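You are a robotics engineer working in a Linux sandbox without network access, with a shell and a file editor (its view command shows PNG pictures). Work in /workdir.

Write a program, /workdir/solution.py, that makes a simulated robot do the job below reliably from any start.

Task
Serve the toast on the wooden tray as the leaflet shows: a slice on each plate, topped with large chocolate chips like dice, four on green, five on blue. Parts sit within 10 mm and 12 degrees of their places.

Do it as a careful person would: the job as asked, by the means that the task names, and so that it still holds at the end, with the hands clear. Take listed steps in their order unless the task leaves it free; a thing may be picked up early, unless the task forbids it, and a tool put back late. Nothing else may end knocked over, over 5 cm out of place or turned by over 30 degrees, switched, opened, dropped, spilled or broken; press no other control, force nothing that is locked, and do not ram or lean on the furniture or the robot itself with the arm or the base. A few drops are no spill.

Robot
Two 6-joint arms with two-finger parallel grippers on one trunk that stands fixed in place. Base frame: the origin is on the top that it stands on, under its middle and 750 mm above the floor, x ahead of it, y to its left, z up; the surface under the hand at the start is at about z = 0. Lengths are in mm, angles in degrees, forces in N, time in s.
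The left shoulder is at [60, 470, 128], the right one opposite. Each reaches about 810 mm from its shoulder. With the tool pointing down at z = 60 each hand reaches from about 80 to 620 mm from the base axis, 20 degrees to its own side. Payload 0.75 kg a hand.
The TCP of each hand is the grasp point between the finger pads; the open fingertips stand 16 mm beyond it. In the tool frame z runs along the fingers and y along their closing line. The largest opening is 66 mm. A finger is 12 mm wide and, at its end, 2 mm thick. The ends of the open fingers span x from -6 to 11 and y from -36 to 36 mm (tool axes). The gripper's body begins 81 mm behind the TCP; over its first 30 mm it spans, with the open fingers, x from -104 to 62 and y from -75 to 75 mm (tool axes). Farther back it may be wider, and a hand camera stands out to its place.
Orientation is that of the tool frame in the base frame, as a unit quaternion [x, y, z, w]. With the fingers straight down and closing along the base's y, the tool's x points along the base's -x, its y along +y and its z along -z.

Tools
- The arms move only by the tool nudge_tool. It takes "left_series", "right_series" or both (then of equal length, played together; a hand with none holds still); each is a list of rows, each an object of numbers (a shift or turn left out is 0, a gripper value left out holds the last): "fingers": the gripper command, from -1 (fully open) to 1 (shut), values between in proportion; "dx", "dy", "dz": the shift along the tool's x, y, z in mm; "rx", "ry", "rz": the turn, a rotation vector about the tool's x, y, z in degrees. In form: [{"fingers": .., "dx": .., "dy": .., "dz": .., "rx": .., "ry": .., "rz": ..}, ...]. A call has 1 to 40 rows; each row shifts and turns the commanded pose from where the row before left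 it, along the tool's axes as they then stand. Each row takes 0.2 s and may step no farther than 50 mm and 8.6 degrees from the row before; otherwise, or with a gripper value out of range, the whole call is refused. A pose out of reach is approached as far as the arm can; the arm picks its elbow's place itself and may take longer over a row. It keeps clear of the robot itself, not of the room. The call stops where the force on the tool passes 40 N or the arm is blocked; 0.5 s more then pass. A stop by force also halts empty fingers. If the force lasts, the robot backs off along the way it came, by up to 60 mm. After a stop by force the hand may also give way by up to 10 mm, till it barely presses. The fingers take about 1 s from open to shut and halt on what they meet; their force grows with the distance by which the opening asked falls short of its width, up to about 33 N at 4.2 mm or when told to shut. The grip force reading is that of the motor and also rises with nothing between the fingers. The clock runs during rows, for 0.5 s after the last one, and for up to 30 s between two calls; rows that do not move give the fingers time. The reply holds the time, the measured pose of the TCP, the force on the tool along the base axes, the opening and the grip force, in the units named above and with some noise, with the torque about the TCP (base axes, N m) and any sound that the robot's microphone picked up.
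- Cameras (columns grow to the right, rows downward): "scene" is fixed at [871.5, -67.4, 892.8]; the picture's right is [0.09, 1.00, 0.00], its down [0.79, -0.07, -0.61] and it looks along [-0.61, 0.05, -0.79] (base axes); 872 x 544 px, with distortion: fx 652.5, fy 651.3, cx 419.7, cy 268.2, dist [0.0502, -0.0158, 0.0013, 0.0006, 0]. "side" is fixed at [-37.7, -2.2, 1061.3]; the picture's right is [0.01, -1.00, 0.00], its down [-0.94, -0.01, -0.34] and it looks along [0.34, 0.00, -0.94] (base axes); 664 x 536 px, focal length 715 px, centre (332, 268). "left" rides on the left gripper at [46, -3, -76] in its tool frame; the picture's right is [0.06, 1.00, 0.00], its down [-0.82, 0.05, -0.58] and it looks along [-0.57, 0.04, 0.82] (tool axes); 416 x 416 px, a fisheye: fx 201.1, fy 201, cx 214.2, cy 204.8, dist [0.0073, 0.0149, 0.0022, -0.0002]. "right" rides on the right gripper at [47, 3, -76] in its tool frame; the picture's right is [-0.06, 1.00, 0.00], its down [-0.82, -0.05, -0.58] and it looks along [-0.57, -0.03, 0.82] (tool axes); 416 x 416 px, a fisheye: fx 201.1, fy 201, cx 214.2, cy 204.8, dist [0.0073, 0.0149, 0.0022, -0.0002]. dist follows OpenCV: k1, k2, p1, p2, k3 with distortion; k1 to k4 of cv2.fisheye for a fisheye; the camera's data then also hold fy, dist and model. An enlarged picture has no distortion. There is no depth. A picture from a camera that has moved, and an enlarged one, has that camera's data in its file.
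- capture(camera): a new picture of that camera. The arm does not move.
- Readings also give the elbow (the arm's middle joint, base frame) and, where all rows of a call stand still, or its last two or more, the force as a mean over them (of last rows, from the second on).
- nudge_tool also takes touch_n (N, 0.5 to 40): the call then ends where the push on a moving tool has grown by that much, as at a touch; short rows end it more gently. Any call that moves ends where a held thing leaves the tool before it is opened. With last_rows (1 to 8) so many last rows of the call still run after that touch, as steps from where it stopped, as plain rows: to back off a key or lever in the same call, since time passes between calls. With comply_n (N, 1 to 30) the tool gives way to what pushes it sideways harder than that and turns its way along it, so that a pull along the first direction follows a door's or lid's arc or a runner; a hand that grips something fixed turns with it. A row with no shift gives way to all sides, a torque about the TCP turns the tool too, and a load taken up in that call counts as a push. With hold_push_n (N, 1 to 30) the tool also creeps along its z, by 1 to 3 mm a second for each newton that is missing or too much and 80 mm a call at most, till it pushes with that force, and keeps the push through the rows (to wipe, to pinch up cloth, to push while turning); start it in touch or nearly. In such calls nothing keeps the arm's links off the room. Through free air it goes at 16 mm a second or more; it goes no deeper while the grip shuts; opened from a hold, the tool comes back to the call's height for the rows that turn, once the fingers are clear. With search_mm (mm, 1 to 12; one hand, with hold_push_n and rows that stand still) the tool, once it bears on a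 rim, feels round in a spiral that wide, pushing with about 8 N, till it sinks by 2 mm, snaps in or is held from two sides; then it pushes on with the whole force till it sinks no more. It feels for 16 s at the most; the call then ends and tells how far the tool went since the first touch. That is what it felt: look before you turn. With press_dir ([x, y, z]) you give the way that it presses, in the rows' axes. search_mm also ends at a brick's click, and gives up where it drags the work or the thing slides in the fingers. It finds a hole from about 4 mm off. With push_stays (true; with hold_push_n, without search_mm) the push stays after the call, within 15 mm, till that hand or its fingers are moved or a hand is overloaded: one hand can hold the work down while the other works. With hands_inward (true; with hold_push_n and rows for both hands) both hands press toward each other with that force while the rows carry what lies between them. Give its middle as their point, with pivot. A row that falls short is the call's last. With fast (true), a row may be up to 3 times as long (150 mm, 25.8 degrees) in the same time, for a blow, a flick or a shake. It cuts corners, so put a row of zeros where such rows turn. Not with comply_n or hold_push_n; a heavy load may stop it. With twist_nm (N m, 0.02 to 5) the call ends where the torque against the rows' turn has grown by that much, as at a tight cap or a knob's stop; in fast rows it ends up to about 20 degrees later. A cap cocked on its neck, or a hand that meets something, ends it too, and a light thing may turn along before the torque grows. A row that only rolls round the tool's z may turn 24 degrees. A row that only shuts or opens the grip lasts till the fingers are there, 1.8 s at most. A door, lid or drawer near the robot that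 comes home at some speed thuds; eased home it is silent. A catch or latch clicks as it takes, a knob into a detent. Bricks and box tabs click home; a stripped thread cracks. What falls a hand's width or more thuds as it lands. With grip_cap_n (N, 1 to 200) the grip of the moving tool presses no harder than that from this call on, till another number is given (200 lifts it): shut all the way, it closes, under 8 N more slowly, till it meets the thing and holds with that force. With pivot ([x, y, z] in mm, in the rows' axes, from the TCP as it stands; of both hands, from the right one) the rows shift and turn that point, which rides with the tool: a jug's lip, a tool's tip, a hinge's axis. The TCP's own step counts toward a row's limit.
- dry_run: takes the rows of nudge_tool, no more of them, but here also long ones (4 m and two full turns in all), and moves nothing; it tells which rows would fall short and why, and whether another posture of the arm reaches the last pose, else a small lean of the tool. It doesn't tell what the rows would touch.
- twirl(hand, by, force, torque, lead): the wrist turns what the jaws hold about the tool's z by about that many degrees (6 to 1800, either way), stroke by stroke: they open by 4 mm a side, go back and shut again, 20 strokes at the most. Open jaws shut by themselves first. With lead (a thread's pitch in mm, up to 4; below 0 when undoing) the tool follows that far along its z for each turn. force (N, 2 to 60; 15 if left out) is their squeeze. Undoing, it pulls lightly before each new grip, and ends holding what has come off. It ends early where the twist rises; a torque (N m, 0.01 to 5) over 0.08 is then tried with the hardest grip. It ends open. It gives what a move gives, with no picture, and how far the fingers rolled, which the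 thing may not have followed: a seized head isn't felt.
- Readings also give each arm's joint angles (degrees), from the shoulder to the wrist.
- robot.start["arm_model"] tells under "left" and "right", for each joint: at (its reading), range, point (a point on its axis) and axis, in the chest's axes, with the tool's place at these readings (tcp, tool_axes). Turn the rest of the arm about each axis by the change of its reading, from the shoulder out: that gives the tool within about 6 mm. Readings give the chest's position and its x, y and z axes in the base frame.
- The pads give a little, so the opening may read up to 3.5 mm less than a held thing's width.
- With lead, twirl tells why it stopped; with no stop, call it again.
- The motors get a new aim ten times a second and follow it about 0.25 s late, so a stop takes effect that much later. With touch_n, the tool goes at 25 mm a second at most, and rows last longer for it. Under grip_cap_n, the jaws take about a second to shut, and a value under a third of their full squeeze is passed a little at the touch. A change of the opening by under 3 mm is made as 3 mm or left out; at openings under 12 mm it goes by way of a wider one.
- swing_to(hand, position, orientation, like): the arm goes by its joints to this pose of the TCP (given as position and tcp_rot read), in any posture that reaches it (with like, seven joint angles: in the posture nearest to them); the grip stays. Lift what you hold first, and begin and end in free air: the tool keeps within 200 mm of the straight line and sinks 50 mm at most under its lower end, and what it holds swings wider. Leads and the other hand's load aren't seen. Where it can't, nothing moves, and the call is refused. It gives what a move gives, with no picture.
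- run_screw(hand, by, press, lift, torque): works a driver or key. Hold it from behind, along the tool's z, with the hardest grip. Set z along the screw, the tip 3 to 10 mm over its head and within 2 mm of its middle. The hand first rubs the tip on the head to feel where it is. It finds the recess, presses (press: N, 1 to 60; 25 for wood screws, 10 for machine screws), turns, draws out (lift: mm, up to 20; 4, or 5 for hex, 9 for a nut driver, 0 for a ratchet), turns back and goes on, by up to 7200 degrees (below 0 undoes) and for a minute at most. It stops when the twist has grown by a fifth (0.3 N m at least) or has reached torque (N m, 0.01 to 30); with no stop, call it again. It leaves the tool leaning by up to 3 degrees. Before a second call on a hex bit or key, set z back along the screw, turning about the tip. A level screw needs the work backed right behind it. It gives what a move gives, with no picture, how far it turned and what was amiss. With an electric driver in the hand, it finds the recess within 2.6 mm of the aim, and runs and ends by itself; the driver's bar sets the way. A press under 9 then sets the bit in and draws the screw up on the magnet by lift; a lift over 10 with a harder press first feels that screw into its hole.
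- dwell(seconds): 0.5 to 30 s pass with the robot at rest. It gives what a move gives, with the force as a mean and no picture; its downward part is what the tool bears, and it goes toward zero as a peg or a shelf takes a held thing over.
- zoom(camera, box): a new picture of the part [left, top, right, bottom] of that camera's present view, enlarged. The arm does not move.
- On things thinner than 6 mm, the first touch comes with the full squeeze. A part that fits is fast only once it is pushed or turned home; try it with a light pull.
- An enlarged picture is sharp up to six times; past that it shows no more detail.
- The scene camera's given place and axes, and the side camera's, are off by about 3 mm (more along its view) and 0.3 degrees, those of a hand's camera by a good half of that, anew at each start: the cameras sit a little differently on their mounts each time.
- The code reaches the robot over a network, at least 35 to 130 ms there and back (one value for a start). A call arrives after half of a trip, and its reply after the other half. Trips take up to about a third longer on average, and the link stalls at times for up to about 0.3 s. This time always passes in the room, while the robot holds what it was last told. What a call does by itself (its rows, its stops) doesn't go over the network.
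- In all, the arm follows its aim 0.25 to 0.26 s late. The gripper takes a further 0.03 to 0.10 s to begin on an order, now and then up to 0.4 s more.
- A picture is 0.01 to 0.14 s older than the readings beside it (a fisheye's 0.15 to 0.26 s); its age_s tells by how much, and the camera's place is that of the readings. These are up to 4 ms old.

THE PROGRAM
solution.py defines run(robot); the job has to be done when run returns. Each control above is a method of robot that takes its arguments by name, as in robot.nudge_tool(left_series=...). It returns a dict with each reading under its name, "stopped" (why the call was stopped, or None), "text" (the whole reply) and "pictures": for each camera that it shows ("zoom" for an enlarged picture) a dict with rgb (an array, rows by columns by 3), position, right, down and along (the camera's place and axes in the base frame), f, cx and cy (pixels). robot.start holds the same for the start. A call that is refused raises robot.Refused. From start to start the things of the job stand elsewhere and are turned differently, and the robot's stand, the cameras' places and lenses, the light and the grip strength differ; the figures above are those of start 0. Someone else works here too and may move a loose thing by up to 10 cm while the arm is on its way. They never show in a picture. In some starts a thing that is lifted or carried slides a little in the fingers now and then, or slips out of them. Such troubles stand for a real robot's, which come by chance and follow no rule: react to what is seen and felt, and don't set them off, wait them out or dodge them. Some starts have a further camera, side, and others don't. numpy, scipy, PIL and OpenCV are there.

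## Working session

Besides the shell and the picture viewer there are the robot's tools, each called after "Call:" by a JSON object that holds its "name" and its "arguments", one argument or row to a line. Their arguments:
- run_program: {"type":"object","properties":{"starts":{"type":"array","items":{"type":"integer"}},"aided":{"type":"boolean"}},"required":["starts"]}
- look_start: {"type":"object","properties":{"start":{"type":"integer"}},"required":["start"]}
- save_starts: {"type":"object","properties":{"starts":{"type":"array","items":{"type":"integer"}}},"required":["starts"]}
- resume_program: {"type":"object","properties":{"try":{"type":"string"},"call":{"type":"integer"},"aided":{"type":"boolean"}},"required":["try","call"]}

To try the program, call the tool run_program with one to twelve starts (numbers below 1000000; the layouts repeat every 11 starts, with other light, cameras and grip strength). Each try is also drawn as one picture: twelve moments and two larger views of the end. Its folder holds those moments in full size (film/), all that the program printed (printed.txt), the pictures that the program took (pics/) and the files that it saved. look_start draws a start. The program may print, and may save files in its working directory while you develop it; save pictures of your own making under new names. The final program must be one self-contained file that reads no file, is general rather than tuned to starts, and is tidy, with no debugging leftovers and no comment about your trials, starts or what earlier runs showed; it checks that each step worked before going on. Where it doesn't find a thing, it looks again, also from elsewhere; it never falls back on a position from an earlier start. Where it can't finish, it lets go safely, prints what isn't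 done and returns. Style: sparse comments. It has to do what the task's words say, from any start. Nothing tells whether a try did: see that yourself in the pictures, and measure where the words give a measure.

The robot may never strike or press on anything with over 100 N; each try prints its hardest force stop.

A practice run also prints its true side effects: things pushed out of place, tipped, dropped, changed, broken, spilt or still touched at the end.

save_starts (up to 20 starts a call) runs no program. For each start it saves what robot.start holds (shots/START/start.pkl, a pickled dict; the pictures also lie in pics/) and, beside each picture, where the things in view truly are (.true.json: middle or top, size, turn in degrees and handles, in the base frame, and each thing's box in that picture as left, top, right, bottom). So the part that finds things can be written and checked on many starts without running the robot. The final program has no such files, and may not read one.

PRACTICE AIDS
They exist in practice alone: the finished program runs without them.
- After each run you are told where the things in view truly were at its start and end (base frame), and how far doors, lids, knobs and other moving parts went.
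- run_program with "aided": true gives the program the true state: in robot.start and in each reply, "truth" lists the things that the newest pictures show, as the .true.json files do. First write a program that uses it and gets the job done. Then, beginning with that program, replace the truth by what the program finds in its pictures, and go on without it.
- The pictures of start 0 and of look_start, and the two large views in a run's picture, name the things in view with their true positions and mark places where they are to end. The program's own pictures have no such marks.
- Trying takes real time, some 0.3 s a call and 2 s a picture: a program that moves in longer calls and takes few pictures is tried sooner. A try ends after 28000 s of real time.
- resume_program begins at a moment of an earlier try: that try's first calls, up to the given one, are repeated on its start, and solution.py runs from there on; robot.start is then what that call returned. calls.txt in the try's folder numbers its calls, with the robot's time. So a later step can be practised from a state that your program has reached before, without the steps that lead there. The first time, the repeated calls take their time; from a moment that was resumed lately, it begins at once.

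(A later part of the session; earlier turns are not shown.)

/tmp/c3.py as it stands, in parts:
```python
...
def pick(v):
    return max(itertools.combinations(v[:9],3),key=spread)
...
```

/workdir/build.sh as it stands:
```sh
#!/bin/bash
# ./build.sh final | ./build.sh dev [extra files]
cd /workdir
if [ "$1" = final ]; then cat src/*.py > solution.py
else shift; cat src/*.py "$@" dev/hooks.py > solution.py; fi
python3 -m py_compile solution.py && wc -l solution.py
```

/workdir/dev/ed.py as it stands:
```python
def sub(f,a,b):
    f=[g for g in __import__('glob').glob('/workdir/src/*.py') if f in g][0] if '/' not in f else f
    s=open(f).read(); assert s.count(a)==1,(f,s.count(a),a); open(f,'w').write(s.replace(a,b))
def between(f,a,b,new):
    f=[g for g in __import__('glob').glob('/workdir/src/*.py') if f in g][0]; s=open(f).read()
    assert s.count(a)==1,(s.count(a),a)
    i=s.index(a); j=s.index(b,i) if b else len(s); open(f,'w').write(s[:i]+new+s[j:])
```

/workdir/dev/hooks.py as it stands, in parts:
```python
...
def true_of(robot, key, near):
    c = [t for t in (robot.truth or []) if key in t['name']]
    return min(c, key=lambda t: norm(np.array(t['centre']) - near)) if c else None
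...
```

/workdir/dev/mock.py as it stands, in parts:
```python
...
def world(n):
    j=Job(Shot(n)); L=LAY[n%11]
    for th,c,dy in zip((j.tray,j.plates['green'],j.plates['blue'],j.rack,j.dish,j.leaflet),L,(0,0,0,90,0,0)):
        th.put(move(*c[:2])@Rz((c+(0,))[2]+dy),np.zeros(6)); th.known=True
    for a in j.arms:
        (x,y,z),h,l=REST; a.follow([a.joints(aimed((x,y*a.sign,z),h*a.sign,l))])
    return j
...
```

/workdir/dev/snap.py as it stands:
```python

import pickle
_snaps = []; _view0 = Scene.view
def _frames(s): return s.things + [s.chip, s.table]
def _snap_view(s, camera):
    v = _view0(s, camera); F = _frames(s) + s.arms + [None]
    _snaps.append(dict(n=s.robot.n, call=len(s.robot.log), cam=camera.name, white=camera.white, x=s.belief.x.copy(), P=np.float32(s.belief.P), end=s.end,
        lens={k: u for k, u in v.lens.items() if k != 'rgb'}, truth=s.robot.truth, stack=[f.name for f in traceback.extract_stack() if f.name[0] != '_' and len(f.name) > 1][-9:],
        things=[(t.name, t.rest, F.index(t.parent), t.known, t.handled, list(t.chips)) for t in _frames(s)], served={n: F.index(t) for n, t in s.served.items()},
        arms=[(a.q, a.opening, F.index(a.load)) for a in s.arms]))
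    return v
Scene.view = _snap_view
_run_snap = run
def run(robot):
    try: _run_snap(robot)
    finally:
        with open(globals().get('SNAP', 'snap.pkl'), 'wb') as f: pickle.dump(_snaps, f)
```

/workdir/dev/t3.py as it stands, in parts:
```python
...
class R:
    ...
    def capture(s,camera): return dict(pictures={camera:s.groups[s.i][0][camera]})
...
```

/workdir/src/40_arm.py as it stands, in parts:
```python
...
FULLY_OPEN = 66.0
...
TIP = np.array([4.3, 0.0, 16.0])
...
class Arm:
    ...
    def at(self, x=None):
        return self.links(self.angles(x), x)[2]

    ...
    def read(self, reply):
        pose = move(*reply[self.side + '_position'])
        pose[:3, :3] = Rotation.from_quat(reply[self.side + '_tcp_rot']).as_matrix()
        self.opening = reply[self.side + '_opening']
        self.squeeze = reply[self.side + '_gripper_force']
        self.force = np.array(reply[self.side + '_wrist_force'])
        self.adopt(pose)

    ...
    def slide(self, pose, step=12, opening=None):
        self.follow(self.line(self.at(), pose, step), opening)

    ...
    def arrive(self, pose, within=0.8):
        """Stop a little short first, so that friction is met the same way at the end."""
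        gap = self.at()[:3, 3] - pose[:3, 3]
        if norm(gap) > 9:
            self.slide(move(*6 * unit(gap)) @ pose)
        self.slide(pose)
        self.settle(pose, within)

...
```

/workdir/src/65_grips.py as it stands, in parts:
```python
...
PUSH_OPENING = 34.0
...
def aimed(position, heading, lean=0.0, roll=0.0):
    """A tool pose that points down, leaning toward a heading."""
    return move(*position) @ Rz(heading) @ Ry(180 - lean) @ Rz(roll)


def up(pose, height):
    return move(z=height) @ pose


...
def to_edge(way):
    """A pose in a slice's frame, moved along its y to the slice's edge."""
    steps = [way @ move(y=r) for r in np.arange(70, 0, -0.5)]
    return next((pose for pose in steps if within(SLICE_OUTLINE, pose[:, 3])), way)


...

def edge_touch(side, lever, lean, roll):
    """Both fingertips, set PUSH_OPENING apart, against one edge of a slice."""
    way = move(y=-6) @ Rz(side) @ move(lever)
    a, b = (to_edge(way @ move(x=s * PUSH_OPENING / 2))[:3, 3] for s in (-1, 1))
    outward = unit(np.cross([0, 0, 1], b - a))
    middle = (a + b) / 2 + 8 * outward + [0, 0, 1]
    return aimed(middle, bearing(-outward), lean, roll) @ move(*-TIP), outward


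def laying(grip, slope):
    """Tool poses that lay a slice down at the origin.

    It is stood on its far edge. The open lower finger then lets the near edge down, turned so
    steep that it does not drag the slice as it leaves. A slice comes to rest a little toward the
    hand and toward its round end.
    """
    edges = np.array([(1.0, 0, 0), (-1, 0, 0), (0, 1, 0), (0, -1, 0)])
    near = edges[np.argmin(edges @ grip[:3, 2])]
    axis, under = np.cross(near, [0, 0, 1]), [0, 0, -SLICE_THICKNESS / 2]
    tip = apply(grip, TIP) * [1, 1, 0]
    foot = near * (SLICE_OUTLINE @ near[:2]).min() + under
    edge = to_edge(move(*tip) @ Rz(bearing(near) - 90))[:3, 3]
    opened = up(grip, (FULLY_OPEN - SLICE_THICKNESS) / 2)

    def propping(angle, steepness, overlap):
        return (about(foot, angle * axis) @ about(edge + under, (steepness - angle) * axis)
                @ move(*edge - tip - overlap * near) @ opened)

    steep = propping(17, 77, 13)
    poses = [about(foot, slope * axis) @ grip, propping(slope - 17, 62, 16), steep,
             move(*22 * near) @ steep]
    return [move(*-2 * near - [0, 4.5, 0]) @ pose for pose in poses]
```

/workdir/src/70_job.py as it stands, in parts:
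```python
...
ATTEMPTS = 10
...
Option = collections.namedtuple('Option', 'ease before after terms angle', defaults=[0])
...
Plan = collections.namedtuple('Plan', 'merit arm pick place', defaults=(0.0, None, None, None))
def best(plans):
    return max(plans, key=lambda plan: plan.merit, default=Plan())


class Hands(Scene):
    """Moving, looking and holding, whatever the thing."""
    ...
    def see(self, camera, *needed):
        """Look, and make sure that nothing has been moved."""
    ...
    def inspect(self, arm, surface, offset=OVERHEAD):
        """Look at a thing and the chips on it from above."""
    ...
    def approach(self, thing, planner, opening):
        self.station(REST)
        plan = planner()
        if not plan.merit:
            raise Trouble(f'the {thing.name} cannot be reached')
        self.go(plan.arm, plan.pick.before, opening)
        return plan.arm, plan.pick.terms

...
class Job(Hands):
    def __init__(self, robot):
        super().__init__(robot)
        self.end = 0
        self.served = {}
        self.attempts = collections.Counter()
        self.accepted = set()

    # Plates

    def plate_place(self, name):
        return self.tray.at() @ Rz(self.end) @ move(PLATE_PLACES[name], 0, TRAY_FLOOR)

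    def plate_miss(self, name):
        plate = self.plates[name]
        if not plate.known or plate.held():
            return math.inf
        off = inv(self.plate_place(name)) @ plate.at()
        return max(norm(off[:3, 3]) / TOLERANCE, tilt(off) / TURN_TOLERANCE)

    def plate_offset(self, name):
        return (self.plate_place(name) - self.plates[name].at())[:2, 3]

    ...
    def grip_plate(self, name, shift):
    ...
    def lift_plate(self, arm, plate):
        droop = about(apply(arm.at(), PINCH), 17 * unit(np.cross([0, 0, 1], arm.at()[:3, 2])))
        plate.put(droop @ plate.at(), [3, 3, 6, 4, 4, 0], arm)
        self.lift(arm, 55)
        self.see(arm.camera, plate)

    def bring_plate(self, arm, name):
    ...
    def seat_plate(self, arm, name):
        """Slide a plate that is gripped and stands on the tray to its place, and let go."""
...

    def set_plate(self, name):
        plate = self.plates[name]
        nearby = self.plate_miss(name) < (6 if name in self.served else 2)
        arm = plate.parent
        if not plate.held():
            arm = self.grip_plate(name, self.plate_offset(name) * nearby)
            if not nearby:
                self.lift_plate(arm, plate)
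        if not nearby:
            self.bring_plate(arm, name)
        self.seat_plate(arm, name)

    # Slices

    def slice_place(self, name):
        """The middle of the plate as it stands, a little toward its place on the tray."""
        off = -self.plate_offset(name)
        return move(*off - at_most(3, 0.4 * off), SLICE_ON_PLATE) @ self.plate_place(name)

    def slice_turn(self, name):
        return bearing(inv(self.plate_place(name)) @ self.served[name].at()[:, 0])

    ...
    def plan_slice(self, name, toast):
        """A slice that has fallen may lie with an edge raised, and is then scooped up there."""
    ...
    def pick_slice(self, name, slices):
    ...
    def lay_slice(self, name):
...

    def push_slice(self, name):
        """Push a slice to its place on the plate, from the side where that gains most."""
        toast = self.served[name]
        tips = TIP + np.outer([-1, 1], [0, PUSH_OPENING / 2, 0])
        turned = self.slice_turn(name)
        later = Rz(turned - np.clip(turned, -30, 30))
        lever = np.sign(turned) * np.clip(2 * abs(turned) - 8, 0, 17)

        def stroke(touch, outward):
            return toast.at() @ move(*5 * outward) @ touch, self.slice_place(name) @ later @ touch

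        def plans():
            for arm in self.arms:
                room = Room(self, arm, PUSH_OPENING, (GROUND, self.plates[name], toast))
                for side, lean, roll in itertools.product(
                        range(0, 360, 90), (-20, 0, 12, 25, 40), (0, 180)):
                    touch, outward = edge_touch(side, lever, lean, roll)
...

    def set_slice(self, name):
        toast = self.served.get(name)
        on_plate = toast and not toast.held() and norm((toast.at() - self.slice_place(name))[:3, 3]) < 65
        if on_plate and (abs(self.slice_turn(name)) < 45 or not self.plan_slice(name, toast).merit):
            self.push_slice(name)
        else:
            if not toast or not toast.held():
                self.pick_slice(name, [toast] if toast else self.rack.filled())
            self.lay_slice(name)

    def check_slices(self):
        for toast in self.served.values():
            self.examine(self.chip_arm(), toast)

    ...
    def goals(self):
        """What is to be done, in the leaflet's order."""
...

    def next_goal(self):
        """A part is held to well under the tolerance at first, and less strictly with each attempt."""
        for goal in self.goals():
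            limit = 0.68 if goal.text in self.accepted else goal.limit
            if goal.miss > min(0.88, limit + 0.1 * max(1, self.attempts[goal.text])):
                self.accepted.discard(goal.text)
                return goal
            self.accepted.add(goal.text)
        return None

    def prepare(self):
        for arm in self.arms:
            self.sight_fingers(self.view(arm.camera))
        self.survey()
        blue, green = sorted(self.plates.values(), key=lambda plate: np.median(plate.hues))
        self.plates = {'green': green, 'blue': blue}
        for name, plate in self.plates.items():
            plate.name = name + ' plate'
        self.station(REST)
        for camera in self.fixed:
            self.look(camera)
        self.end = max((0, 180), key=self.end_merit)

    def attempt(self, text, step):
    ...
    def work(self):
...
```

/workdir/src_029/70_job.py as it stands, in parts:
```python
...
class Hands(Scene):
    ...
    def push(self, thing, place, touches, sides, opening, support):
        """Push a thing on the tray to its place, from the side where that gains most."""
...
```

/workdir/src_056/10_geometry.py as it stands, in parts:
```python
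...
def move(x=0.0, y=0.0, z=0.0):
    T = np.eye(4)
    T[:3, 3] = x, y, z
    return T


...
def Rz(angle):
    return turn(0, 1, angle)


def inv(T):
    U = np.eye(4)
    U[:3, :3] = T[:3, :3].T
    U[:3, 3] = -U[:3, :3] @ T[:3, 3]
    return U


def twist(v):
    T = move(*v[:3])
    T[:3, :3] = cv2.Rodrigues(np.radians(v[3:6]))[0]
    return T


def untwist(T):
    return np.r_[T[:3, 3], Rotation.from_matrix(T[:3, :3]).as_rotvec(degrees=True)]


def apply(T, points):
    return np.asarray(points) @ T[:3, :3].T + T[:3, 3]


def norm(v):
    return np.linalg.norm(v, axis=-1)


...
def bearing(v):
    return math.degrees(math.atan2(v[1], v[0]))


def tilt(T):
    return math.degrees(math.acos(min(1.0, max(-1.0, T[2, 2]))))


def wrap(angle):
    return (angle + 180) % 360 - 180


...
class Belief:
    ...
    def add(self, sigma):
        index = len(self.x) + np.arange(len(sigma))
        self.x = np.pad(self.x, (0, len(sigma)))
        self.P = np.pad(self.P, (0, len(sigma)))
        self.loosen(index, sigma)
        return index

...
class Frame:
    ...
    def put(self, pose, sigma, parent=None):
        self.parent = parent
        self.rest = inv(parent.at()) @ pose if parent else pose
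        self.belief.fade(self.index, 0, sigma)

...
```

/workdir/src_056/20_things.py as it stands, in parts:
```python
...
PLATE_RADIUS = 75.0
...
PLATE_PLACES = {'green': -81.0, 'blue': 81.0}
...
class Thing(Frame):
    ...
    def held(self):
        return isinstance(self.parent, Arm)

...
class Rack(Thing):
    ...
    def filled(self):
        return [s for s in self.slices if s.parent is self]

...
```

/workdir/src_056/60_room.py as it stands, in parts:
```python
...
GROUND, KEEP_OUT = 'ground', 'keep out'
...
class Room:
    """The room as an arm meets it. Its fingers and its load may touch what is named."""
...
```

```bash
cd /workdir && cp -r src src_059 && python3 - <<'E'
exec(open('/workdir/dev/ed.py').read())
between('70_','    def push_slice(self, name):','    def set_slice(self, name):','''    def push_slice(self, name):
        """A slice is not pushed up the plate's slope, as the plate would give way instead."""
        toast, turned = self.served[name], self.slice_turn(name)
        slack = move(y=3.5) @ Rz(turned - np.clip(turned, -30, 30))
        lever = np.sign(turned) * np.clip(2 * abs(turned) - 8, 0, 17)
        self.push(name, toast, lambda: self.slice_place(name) @ slack,
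                  [edge_touch(side, lever) for side in range(0, 360, 90)], PUSH_OPENING)

''')
sub('70_','''    # Plates

''','''    def push(self, name, thing, goal, touches, opening):
        """Push a plate or its slice toward a pose, from the side where that gains most."""
        plate, toast = self.plates[name], self.served[name]
        tips = TIP + np.outer([-1, 1], [0, opening / 2, 0])

        def stroke(tool, way):
            return thing.at() @ move(*-5 * way) @ tool, goal() @ tool

        def plans():
            for arm in self.arms:
                room = Room(self, arm, opening, (GROUND, plate, thing))
                for touch, lean, roll in itertools.product(touches, (-20, 0, 12, 25, 40), (0, 180)):
                    tool, way = touch @ aimed((0, 0, 0), 0, lean, roll) @ move(*-TIP), touch[:3, 0]
                    start, end = stroke(tool, way)
                    gains = (apply(inv(thing.at()) @ end, tips) - apply(tool, tips)) @ way
                    ease = room.ease(start, end, up(start, 50)) * (1 - abs(lean - 10) / 60)
                    yield Plan(max(0, *gains) * ease ** 0.3, arm,
                               Option(ease, up(start, 50), None, (tool, way)))

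        arm, (tool, way) = self.approach(thing, lambda: best(plans()), opening)
        self.see(arm.camera, thing)
        start, end = stroke(tool, way)
        arm.arrive(up(start, 12), 1.5)
        arm.slide(up(start, 2), 6)
        arm.slide(end, 3)
        arm.slide(up(move(*-4 * thing.at()[:3, :3] @ way) @ arm.at(), 4), 6)
        pushed = thing.at() @ twist(0.7 * untwist(inv(thing.at()) @ goal())) @ inv(thing.at())
        for moved in {thing, toast}:
            moved.put(pushed @ moved.at(), moved.play, self.tray)
        self.inspect(arm, toast)

    # Plates

''')
between('70_','    def set_plate(self, name):','    # Slices','''    def push_plate(self, name):
        plate = self.plates[name]
        self.push(name, plate, lambda: move(*self.plate_offset(name)) @ plate.at(),
                  [rim_touch(heading) for heading in range(0, 360, 15)], FULLY_OPEN)

    def set_plate(self, name):
        plate = self.plates[name]
        if self.laid(name) and self.plate_miss(name) < 3:
            return self.push_plate(name)
        nearby = self.plate_miss(name) < (6 if self.laid(name) else 2)
        arm = plate.parent
        if not plate.held():
            arm = self.grip_plate(name, self.plate_offset(name) * nearby)
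            if not nearby:
                self.lift_plate(arm, plate)
        if not nearby:
            self.bring_plate(arm, name)
        self.seat_plate(arm, name)

''')
between('70_','    def set_slice(self, name):','    def check_slices(self):','''    def set_slice(self, name):
        toast = self.served.get(name)
        if self.laid(name):
            if abs(self.slice_turn(name)) < 45 or not self.plan_slice(name, toast).merit:
                return self.push_slice(name)
        if not toast or not toast.held():
            self.pick_slice(name, [toast] if toast else self.rack.filled())
        self.lay_slice(name)

''')
sub('70_','''    def slice_turn(self, name):''','''    def laid(self, name):
        toast = self.served.get(name)
        return toast and not toast.held() and norm((toast.at() - self.slice_place(name))[:3, 3]) < 65

    def slice_turn(self, name):''')
between('70_','    def next_goal(self):','    def prepare(self):','''    def next_goal(self):
        """A part is held to well under the tolerance at first, and less strictly with each attempt."""
        for goal in self.goals():
            limit, attempts = 0.68 if goal.text in self.accepted else goal.limit, self.attempts[goal.text]
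            if goal.miss > (min(0.9, limit + 0.1 * max(1, attempts)) if attempts < ATTEMPTS else 2):
                self.accepted.discard(goal.text)
                return goal
            self.accepted.add(goal.text)
        return None

''')
between('65_','def edge_touch(','def laying(','''def edge_touch(side, lever):
    """Where two fingertips stand to push a slice's edge along x."""
    way = move(y=-6) @ Rz(side) @ move(lever)
    a, b = (to_edge(way @ move(x=s * PUSH_OPENING / 2))[:3, 3] for s in (-1, 1))
    return move(*(a + b) / 2) @ Rz(bearing(b - a) - 90) @ move(-8, 0, 1)


def rim_touch(heading):
    """The same for a plate's rim, with the fingers wide open and just above the tray's wall."""
    return Rz(heading) @ move(-math.sqrt(PLATE_RADIUS ** 2 - FULLY_OPEN ** 2 / 4) - 7, 0, 14.5)


''')
sub('65_','''A slice comes to rest a little toward the
    hand and toward its round end.''','''The plate's slope lets the slice slide a
    little toward its round end.''')
sub('65_','move(*-2 * near - [0, 4.5, 0])','move(y=-4.5 - 4.5 * near[1])')
E
cat > dev/xpush.py <<'E'


CHIP_PLACES = {'green': [], 'blue': []}; Job.check_slices = lambda s: None; run = _run0
_rng = np.random.default_rng(int(time.time() * 1000) % 100000)
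def _state(s, n):
    for c in ('side',): s.robot.capture(camera=c)
    place = s.plate_place(n); tr = true_of(s.robot, 'tray', np.zeros(3)); p = true_of(s.robot, n, place[:3, 3]); t = true_of(s.robot, 'slice', place[:3, 3])
    if not (tr and p and t): return np.full(7, np.nan)
    yaw = tr['yaw'] + 180 * (abs(wrap(tr['yaw'] - bearing(place[:, 0]))) > 90); T = inv(move(*tr['centre'][:2]) @ Rz(yaw) @ move(PLATE_PLACES[n]))
    a, b = apply(T, p['centre'])[:2], apply(T, t['centre'])[:2] - [0, 2.7]
    return np.r_[a, b - a, wrap(t['yaw'] + 180 * (t['tilt'] > 90) - yaw), tr['centre'][:2]]
_f = lambda v: ','.join(f'{x:.0f}' for x in v)
_push0, _lay0 = Job.push, Job.lay_slice
def _push(s, n, thing, *a):
    A = _state(s, n); j = len(s.robot.log); off = (inv(s.plate_place(n)) @ s.plates[n].at())[:2, 3]
    _push0(s, n, thing, *a); B = _state(s, n)
    F = max(norm(r[side + '_wrist_force']) for c, k, r in s.robot.log[j:] for side in ('left', 'right') if isinstance(r, dict) and side + '_series' in k and r[side + '_position'][2] < 60)
    print(f" push {thing.name[-5:]} p{s.robot.n} off {_f(off)}: dpl {_f(B[:2] - A[:2])} sl {_f(A[2:5])}>{_f(B[2:5])} tray {norm(B[5:] - A[5:]):.0f} F{F:.0f}")
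def _lay1(s, n):
    _lay0(s, n); B = _state(s, n); print(f'lay {n} pl {_f(B[:2])} sl {_f(B[2:5])}')
Job.push, Job.lay_slice = _push, _lay1
_serve0, _place0 = Job.serve, Job.plate_place
_shift = {n: move() for n in PLATE_PLACES}
Job.plate_place = lambda s, n: _place0(s, n) @ _shift[n]
def _serve(s):
    _serve0(s)
    n = _rng.choice(list(PLATE_PLACES)); a = np.radians(_rng.uniform(-100, 100) + 180 * (n == 'green'))
    for d in (12, 0):
        _shift[n] = move(d * np.cos(a) * .6, d * np.sin(a)); s.accepted.clear(); s.attempts.clear(); print('shift', n, _f(_shift[n][:2, 3])); s.work()
Job.serve = _serve
E
./build.sh dev dev/talk.py dev/xpush.py dev/snap.py; cat dev/m1.py | head -40; cat dev/mock.py | head -60
```

```text
2250 solution.py
exec(open('/workdir/dev/mock.py').read())
def _chips(s,view,surface):
    if surface is s.dish and not hasattr(s,'filled'):
        s.filled=1; surface.chips=[np.r_[47*np.cos(a),47*np.sin(a),4.2] for a in np.arange(7)*2*np.pi/7]+[np.r_[17,0,4.2],np.r_[-17,0,4.2]]
    if isinstance(surface,Slice) and s.chip.rest[2,3]>5 and not s.chip.held():
        p=apply(inv(surface.at())@s.chip.rest,TIP); p[2]=6; surface.chips.append(p)
Scene.swung=lambda s,t:False; Scene.chips_in=lambda s,v,t:([],None); Scene.sight_chips=_chips; Scene.sight_fingers=lambda s,v:None; Scene.view=lambda s,c:None; Hands.survey=lambda s:None
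_c=Hands.carry
def carry(s,arm,places):
    r=_c(s,arm,places); p=[o for o in places if o.terms is r][0]
    print(f'{arm.side[0]}:{arm.load.name[:5]} {p.ease:.2f}', r if isinstance(r,tuple) else f'{180-tilt(r):.0f}',end=' | '); return r
Hands.carry=carry
for n in (map(int,sys.argv[1:]) if sys.argv[1:] else range(11)):
    j=world(n); t0=time.time(); j.plates['green'].hues=[1]; j.plates['blue'].hues=[0]
    try: j.serve()
    except Trouble as e: print('FAIL',e)
    print(f'\n== {n} end {j.end} rows {j.left.rows+j.right.rows} {time.time()-t0:.1f}s')
"""kinematic mock: perfect beliefs, no pictures"""
exec(open('/workdir/dev/load.py').read())
def _follow(a,path,opening=None,**k):
    a.q=np.array(path[-1]); a.weight=torques(a.q); a.rows+=len(path)
    if opening is not None: a.opening=opening
    m=min(map(joint_room,path))
    if m<-5: print('   joint limit',a.side,round(m),a.q)
def _fingers(a,opening,force=None): a.opening=opening or {200:3,5:9}.get(force,14); a.squeeze=3
Arm.force=np.zeros(3); Arm.relax=lambda a:None; Arm.hold=lambda a:3; Arm.follow=_follow; Arm.fingers=_fingers; Arm.sync=lambda a:None; Arm.rows=0
Scene.look=lambda s,c:(None,{t:True for t in s.things})
LAY=[((255,17,22),(122,290),(201,-276),(373,320,-109),(482,-259),(473,85)),((281,12,83),(158,305),(148,-307),(377,327,-94),(531,-251),(473,142)),((287,28,177),(172,271),(150,-197),(400,239,-90),(497,-375),(538,-11)),((260,-45,4),(208,301),(278,-294),(426,239,-122),(478,-271),(545,60)),((273,-42,-170),(206,325),(242,-360),(424,167,-104),(457,-321),(522,0)),((269,9,-15),(179,287),(166,-261),(438,263,-106),(439,-389),(520,-14)),((274,-12,1),(163,277),(263,-298),(457,202,-94),(481,-380),(537,-28)),((286,20,174),(214,306),(147,-254),(403,265,-84),(448,-286),(527,82)),((245,0,-90),(18,178),(123,-274),(360,281,-94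),(362,-290),(476,28)),((242,9,90),(222,350),(62,-269),(398,302,-85),(379,-348),(480,25)),((266,-14,21),(173,266),(243,-429),(433,266,-107),(501,-343),(535,15))]
def world(n):
    j=Job(Shot(n)); L=LAY[n%11]
    for th,c,dy in zip((j.tray,j.plates['green'],j.plates['blue'],j.rack,j.dish,j.leaflet),L,(0,0,0,90,0,0)):
        th.put(move(*c[:2])@Rz((c+(0,))[2]+dy),np.zeros(6)); th.known=True
    for a in j.arms:
        (x,y,z),h,l=REST; a.follow([a.joints(aimed((x,y*a.sign,z),h*a.sign,l))])
    return j
Arm.order=Arm.send=lambda *a,**k:None
```

```bash
cd /workdir && cat > dev/m2.py <<'E'
exec(open('/workdir/dev/mock.py').read())
class Done(Exception): pass
def approach(s,thing,planner,opening):
    p=planner(); s.plan=p; raise Done
Hands.approach=approach
ENDS=[180,180,180,0,180,0,0,180,0,180,180]
for n in range(11):
    j=world(n); j.end=ENDS[n]; out=[]
    for (name,p),t in zip(j.plates.items(),j.rack.slices):
        p.put(j.plate_place(name),np.zeros(6),j.tray); t.put(j.slice_place(name)@move(y=4),np.zeros(6),j.tray); t.known=True; j.served[name]=t
    for name,p in j.plates.items():
        t=j.served[name]; P,T=p.at(),t.at()
        for a in range(-90,91,45):
            d=j.plate_place(name)[:3,:3]@Rz(a+180*(name=='green'))[:3,0]; M=move(*11*d); p.put(M@P,np.zeros(6),j.tray); t.put(M@T,np.zeros(6),j.tray)
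            try: j.push_plate(name)
            except Done: pass
            pl=j.plan
            out.append(f"{pl.arm.side[0]}{wrap(bearing(p.at()[:3,:3]@pl.pick.terms[1])-bearing(-d)):.0f}/l{180-tilt(pl.pick.terms[0]):.0f}/{pl.pick.ease:.2f}" if pl.merit else '--')
        p.put(P,np.zeros(6),j.tray); t.put(T,np.zeros(6),j.tray)
    print(n,' '.join(out))
E
time python3 dev/m2.py
```

```text
0 r-15/l0/0.10 l30/l0/0.11 l0/l12/0.22 l0/l0/0.14 l0/l12/0.19 l0/l12/0.19 l-15/l0/0.14 r0/l0/0.14 r0/l0/0.14 r-15/l0/0.11
1 l15/l0/0.11 l0/l0/0.14 l0/l12/0.25 l0/l0/0.14 l0/l12/0.20 r0/l12/0.20 r0/l0/0.14 r0/l12/0.24 r0/l0/0.14 r-15/l0/0.11
2 l-15/l0/0.11 l0/l0/0.14 l0/l0/0.14 r0/l0/0.14 r0/l12/0.19 r0/l12/0.19 r-15/l0/0.12 l45/l0/0.12 l0/l0/0.12 l15/l0/0.11
3 l15/l0/0.11 r0/l0/0.14 r15/l0/0.14 r0/l0/0.14 r0/l12/0.19 r0/l12/0.20 r0/l0/0.13 r-15/l0/0.10 l15/l0/0.12 l15/l0/0.11
4 l15/l0/0.11 r0/l0/0.14 r0/l0/0.14 r0/l0/0.14 r0/l12/0.19 r0/l12/0.20 r0/l0/0.12 r-30/l0/0.08 l0/l0/0.11 l15/l0/0.11
5 l-15/l0/0.11 l0/l0/0.14 l0/l0/0.14 r0/l0/0.14 r0/l12/0.19 r0/l12/0.20 r-0/l0/0.13 r-15/l0/0.10 l15/l0/0.11 l15/l0/0.11
6 l15/l0/0.11 l0/l0/0.14 r15/l0/0.14 r0/l0/0.14 r0/l12/0.19 r0/l12/0.20 r0/l0/0.12 r-30/l0/0.07 l0/l0/0.11 l15/l0/0.11
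7 l-15/l0/0.11 l0/l0/0.14 l0/l0/0.14 r0/l0/0.14 r0/l12/0.19 r0/l12/0.19 r-0/l0/0.11 r-45/l0/0.10 l15/l0/0.13 l15/l0/0.11
8 l15/l0/0.11 l-0/l0/0.14 l0/l12/0.24 l0/l0/0.14 l0/l12/0.20 r0/l12/0.20 r0/l0/0.14 r0/l12/0.24 r0/l0/0.14 r-15/l0/0.11
9 l15/l0/0.11 l0/l0/0.14 l0/l12/0.24 l0/l0/0.14 l0/l12/0.20 r0/l12/0.20 r0/l0/0.14 r0/l12/0.24 r-0/l0/0.14 r-15/l0/0.11
10 r-15/l0/0.11 r-15/l0/0.09 l15/l0/0.12 l0/l0/0.13 l0/l12/0.19 l0/l12/0.19 l-15/l0/0.14 r0/l0/0.14 r0/l0/0.14 r15/l0/0.11
real	0m41.097s
user	0m41.173s
sys	0m0.060s
```

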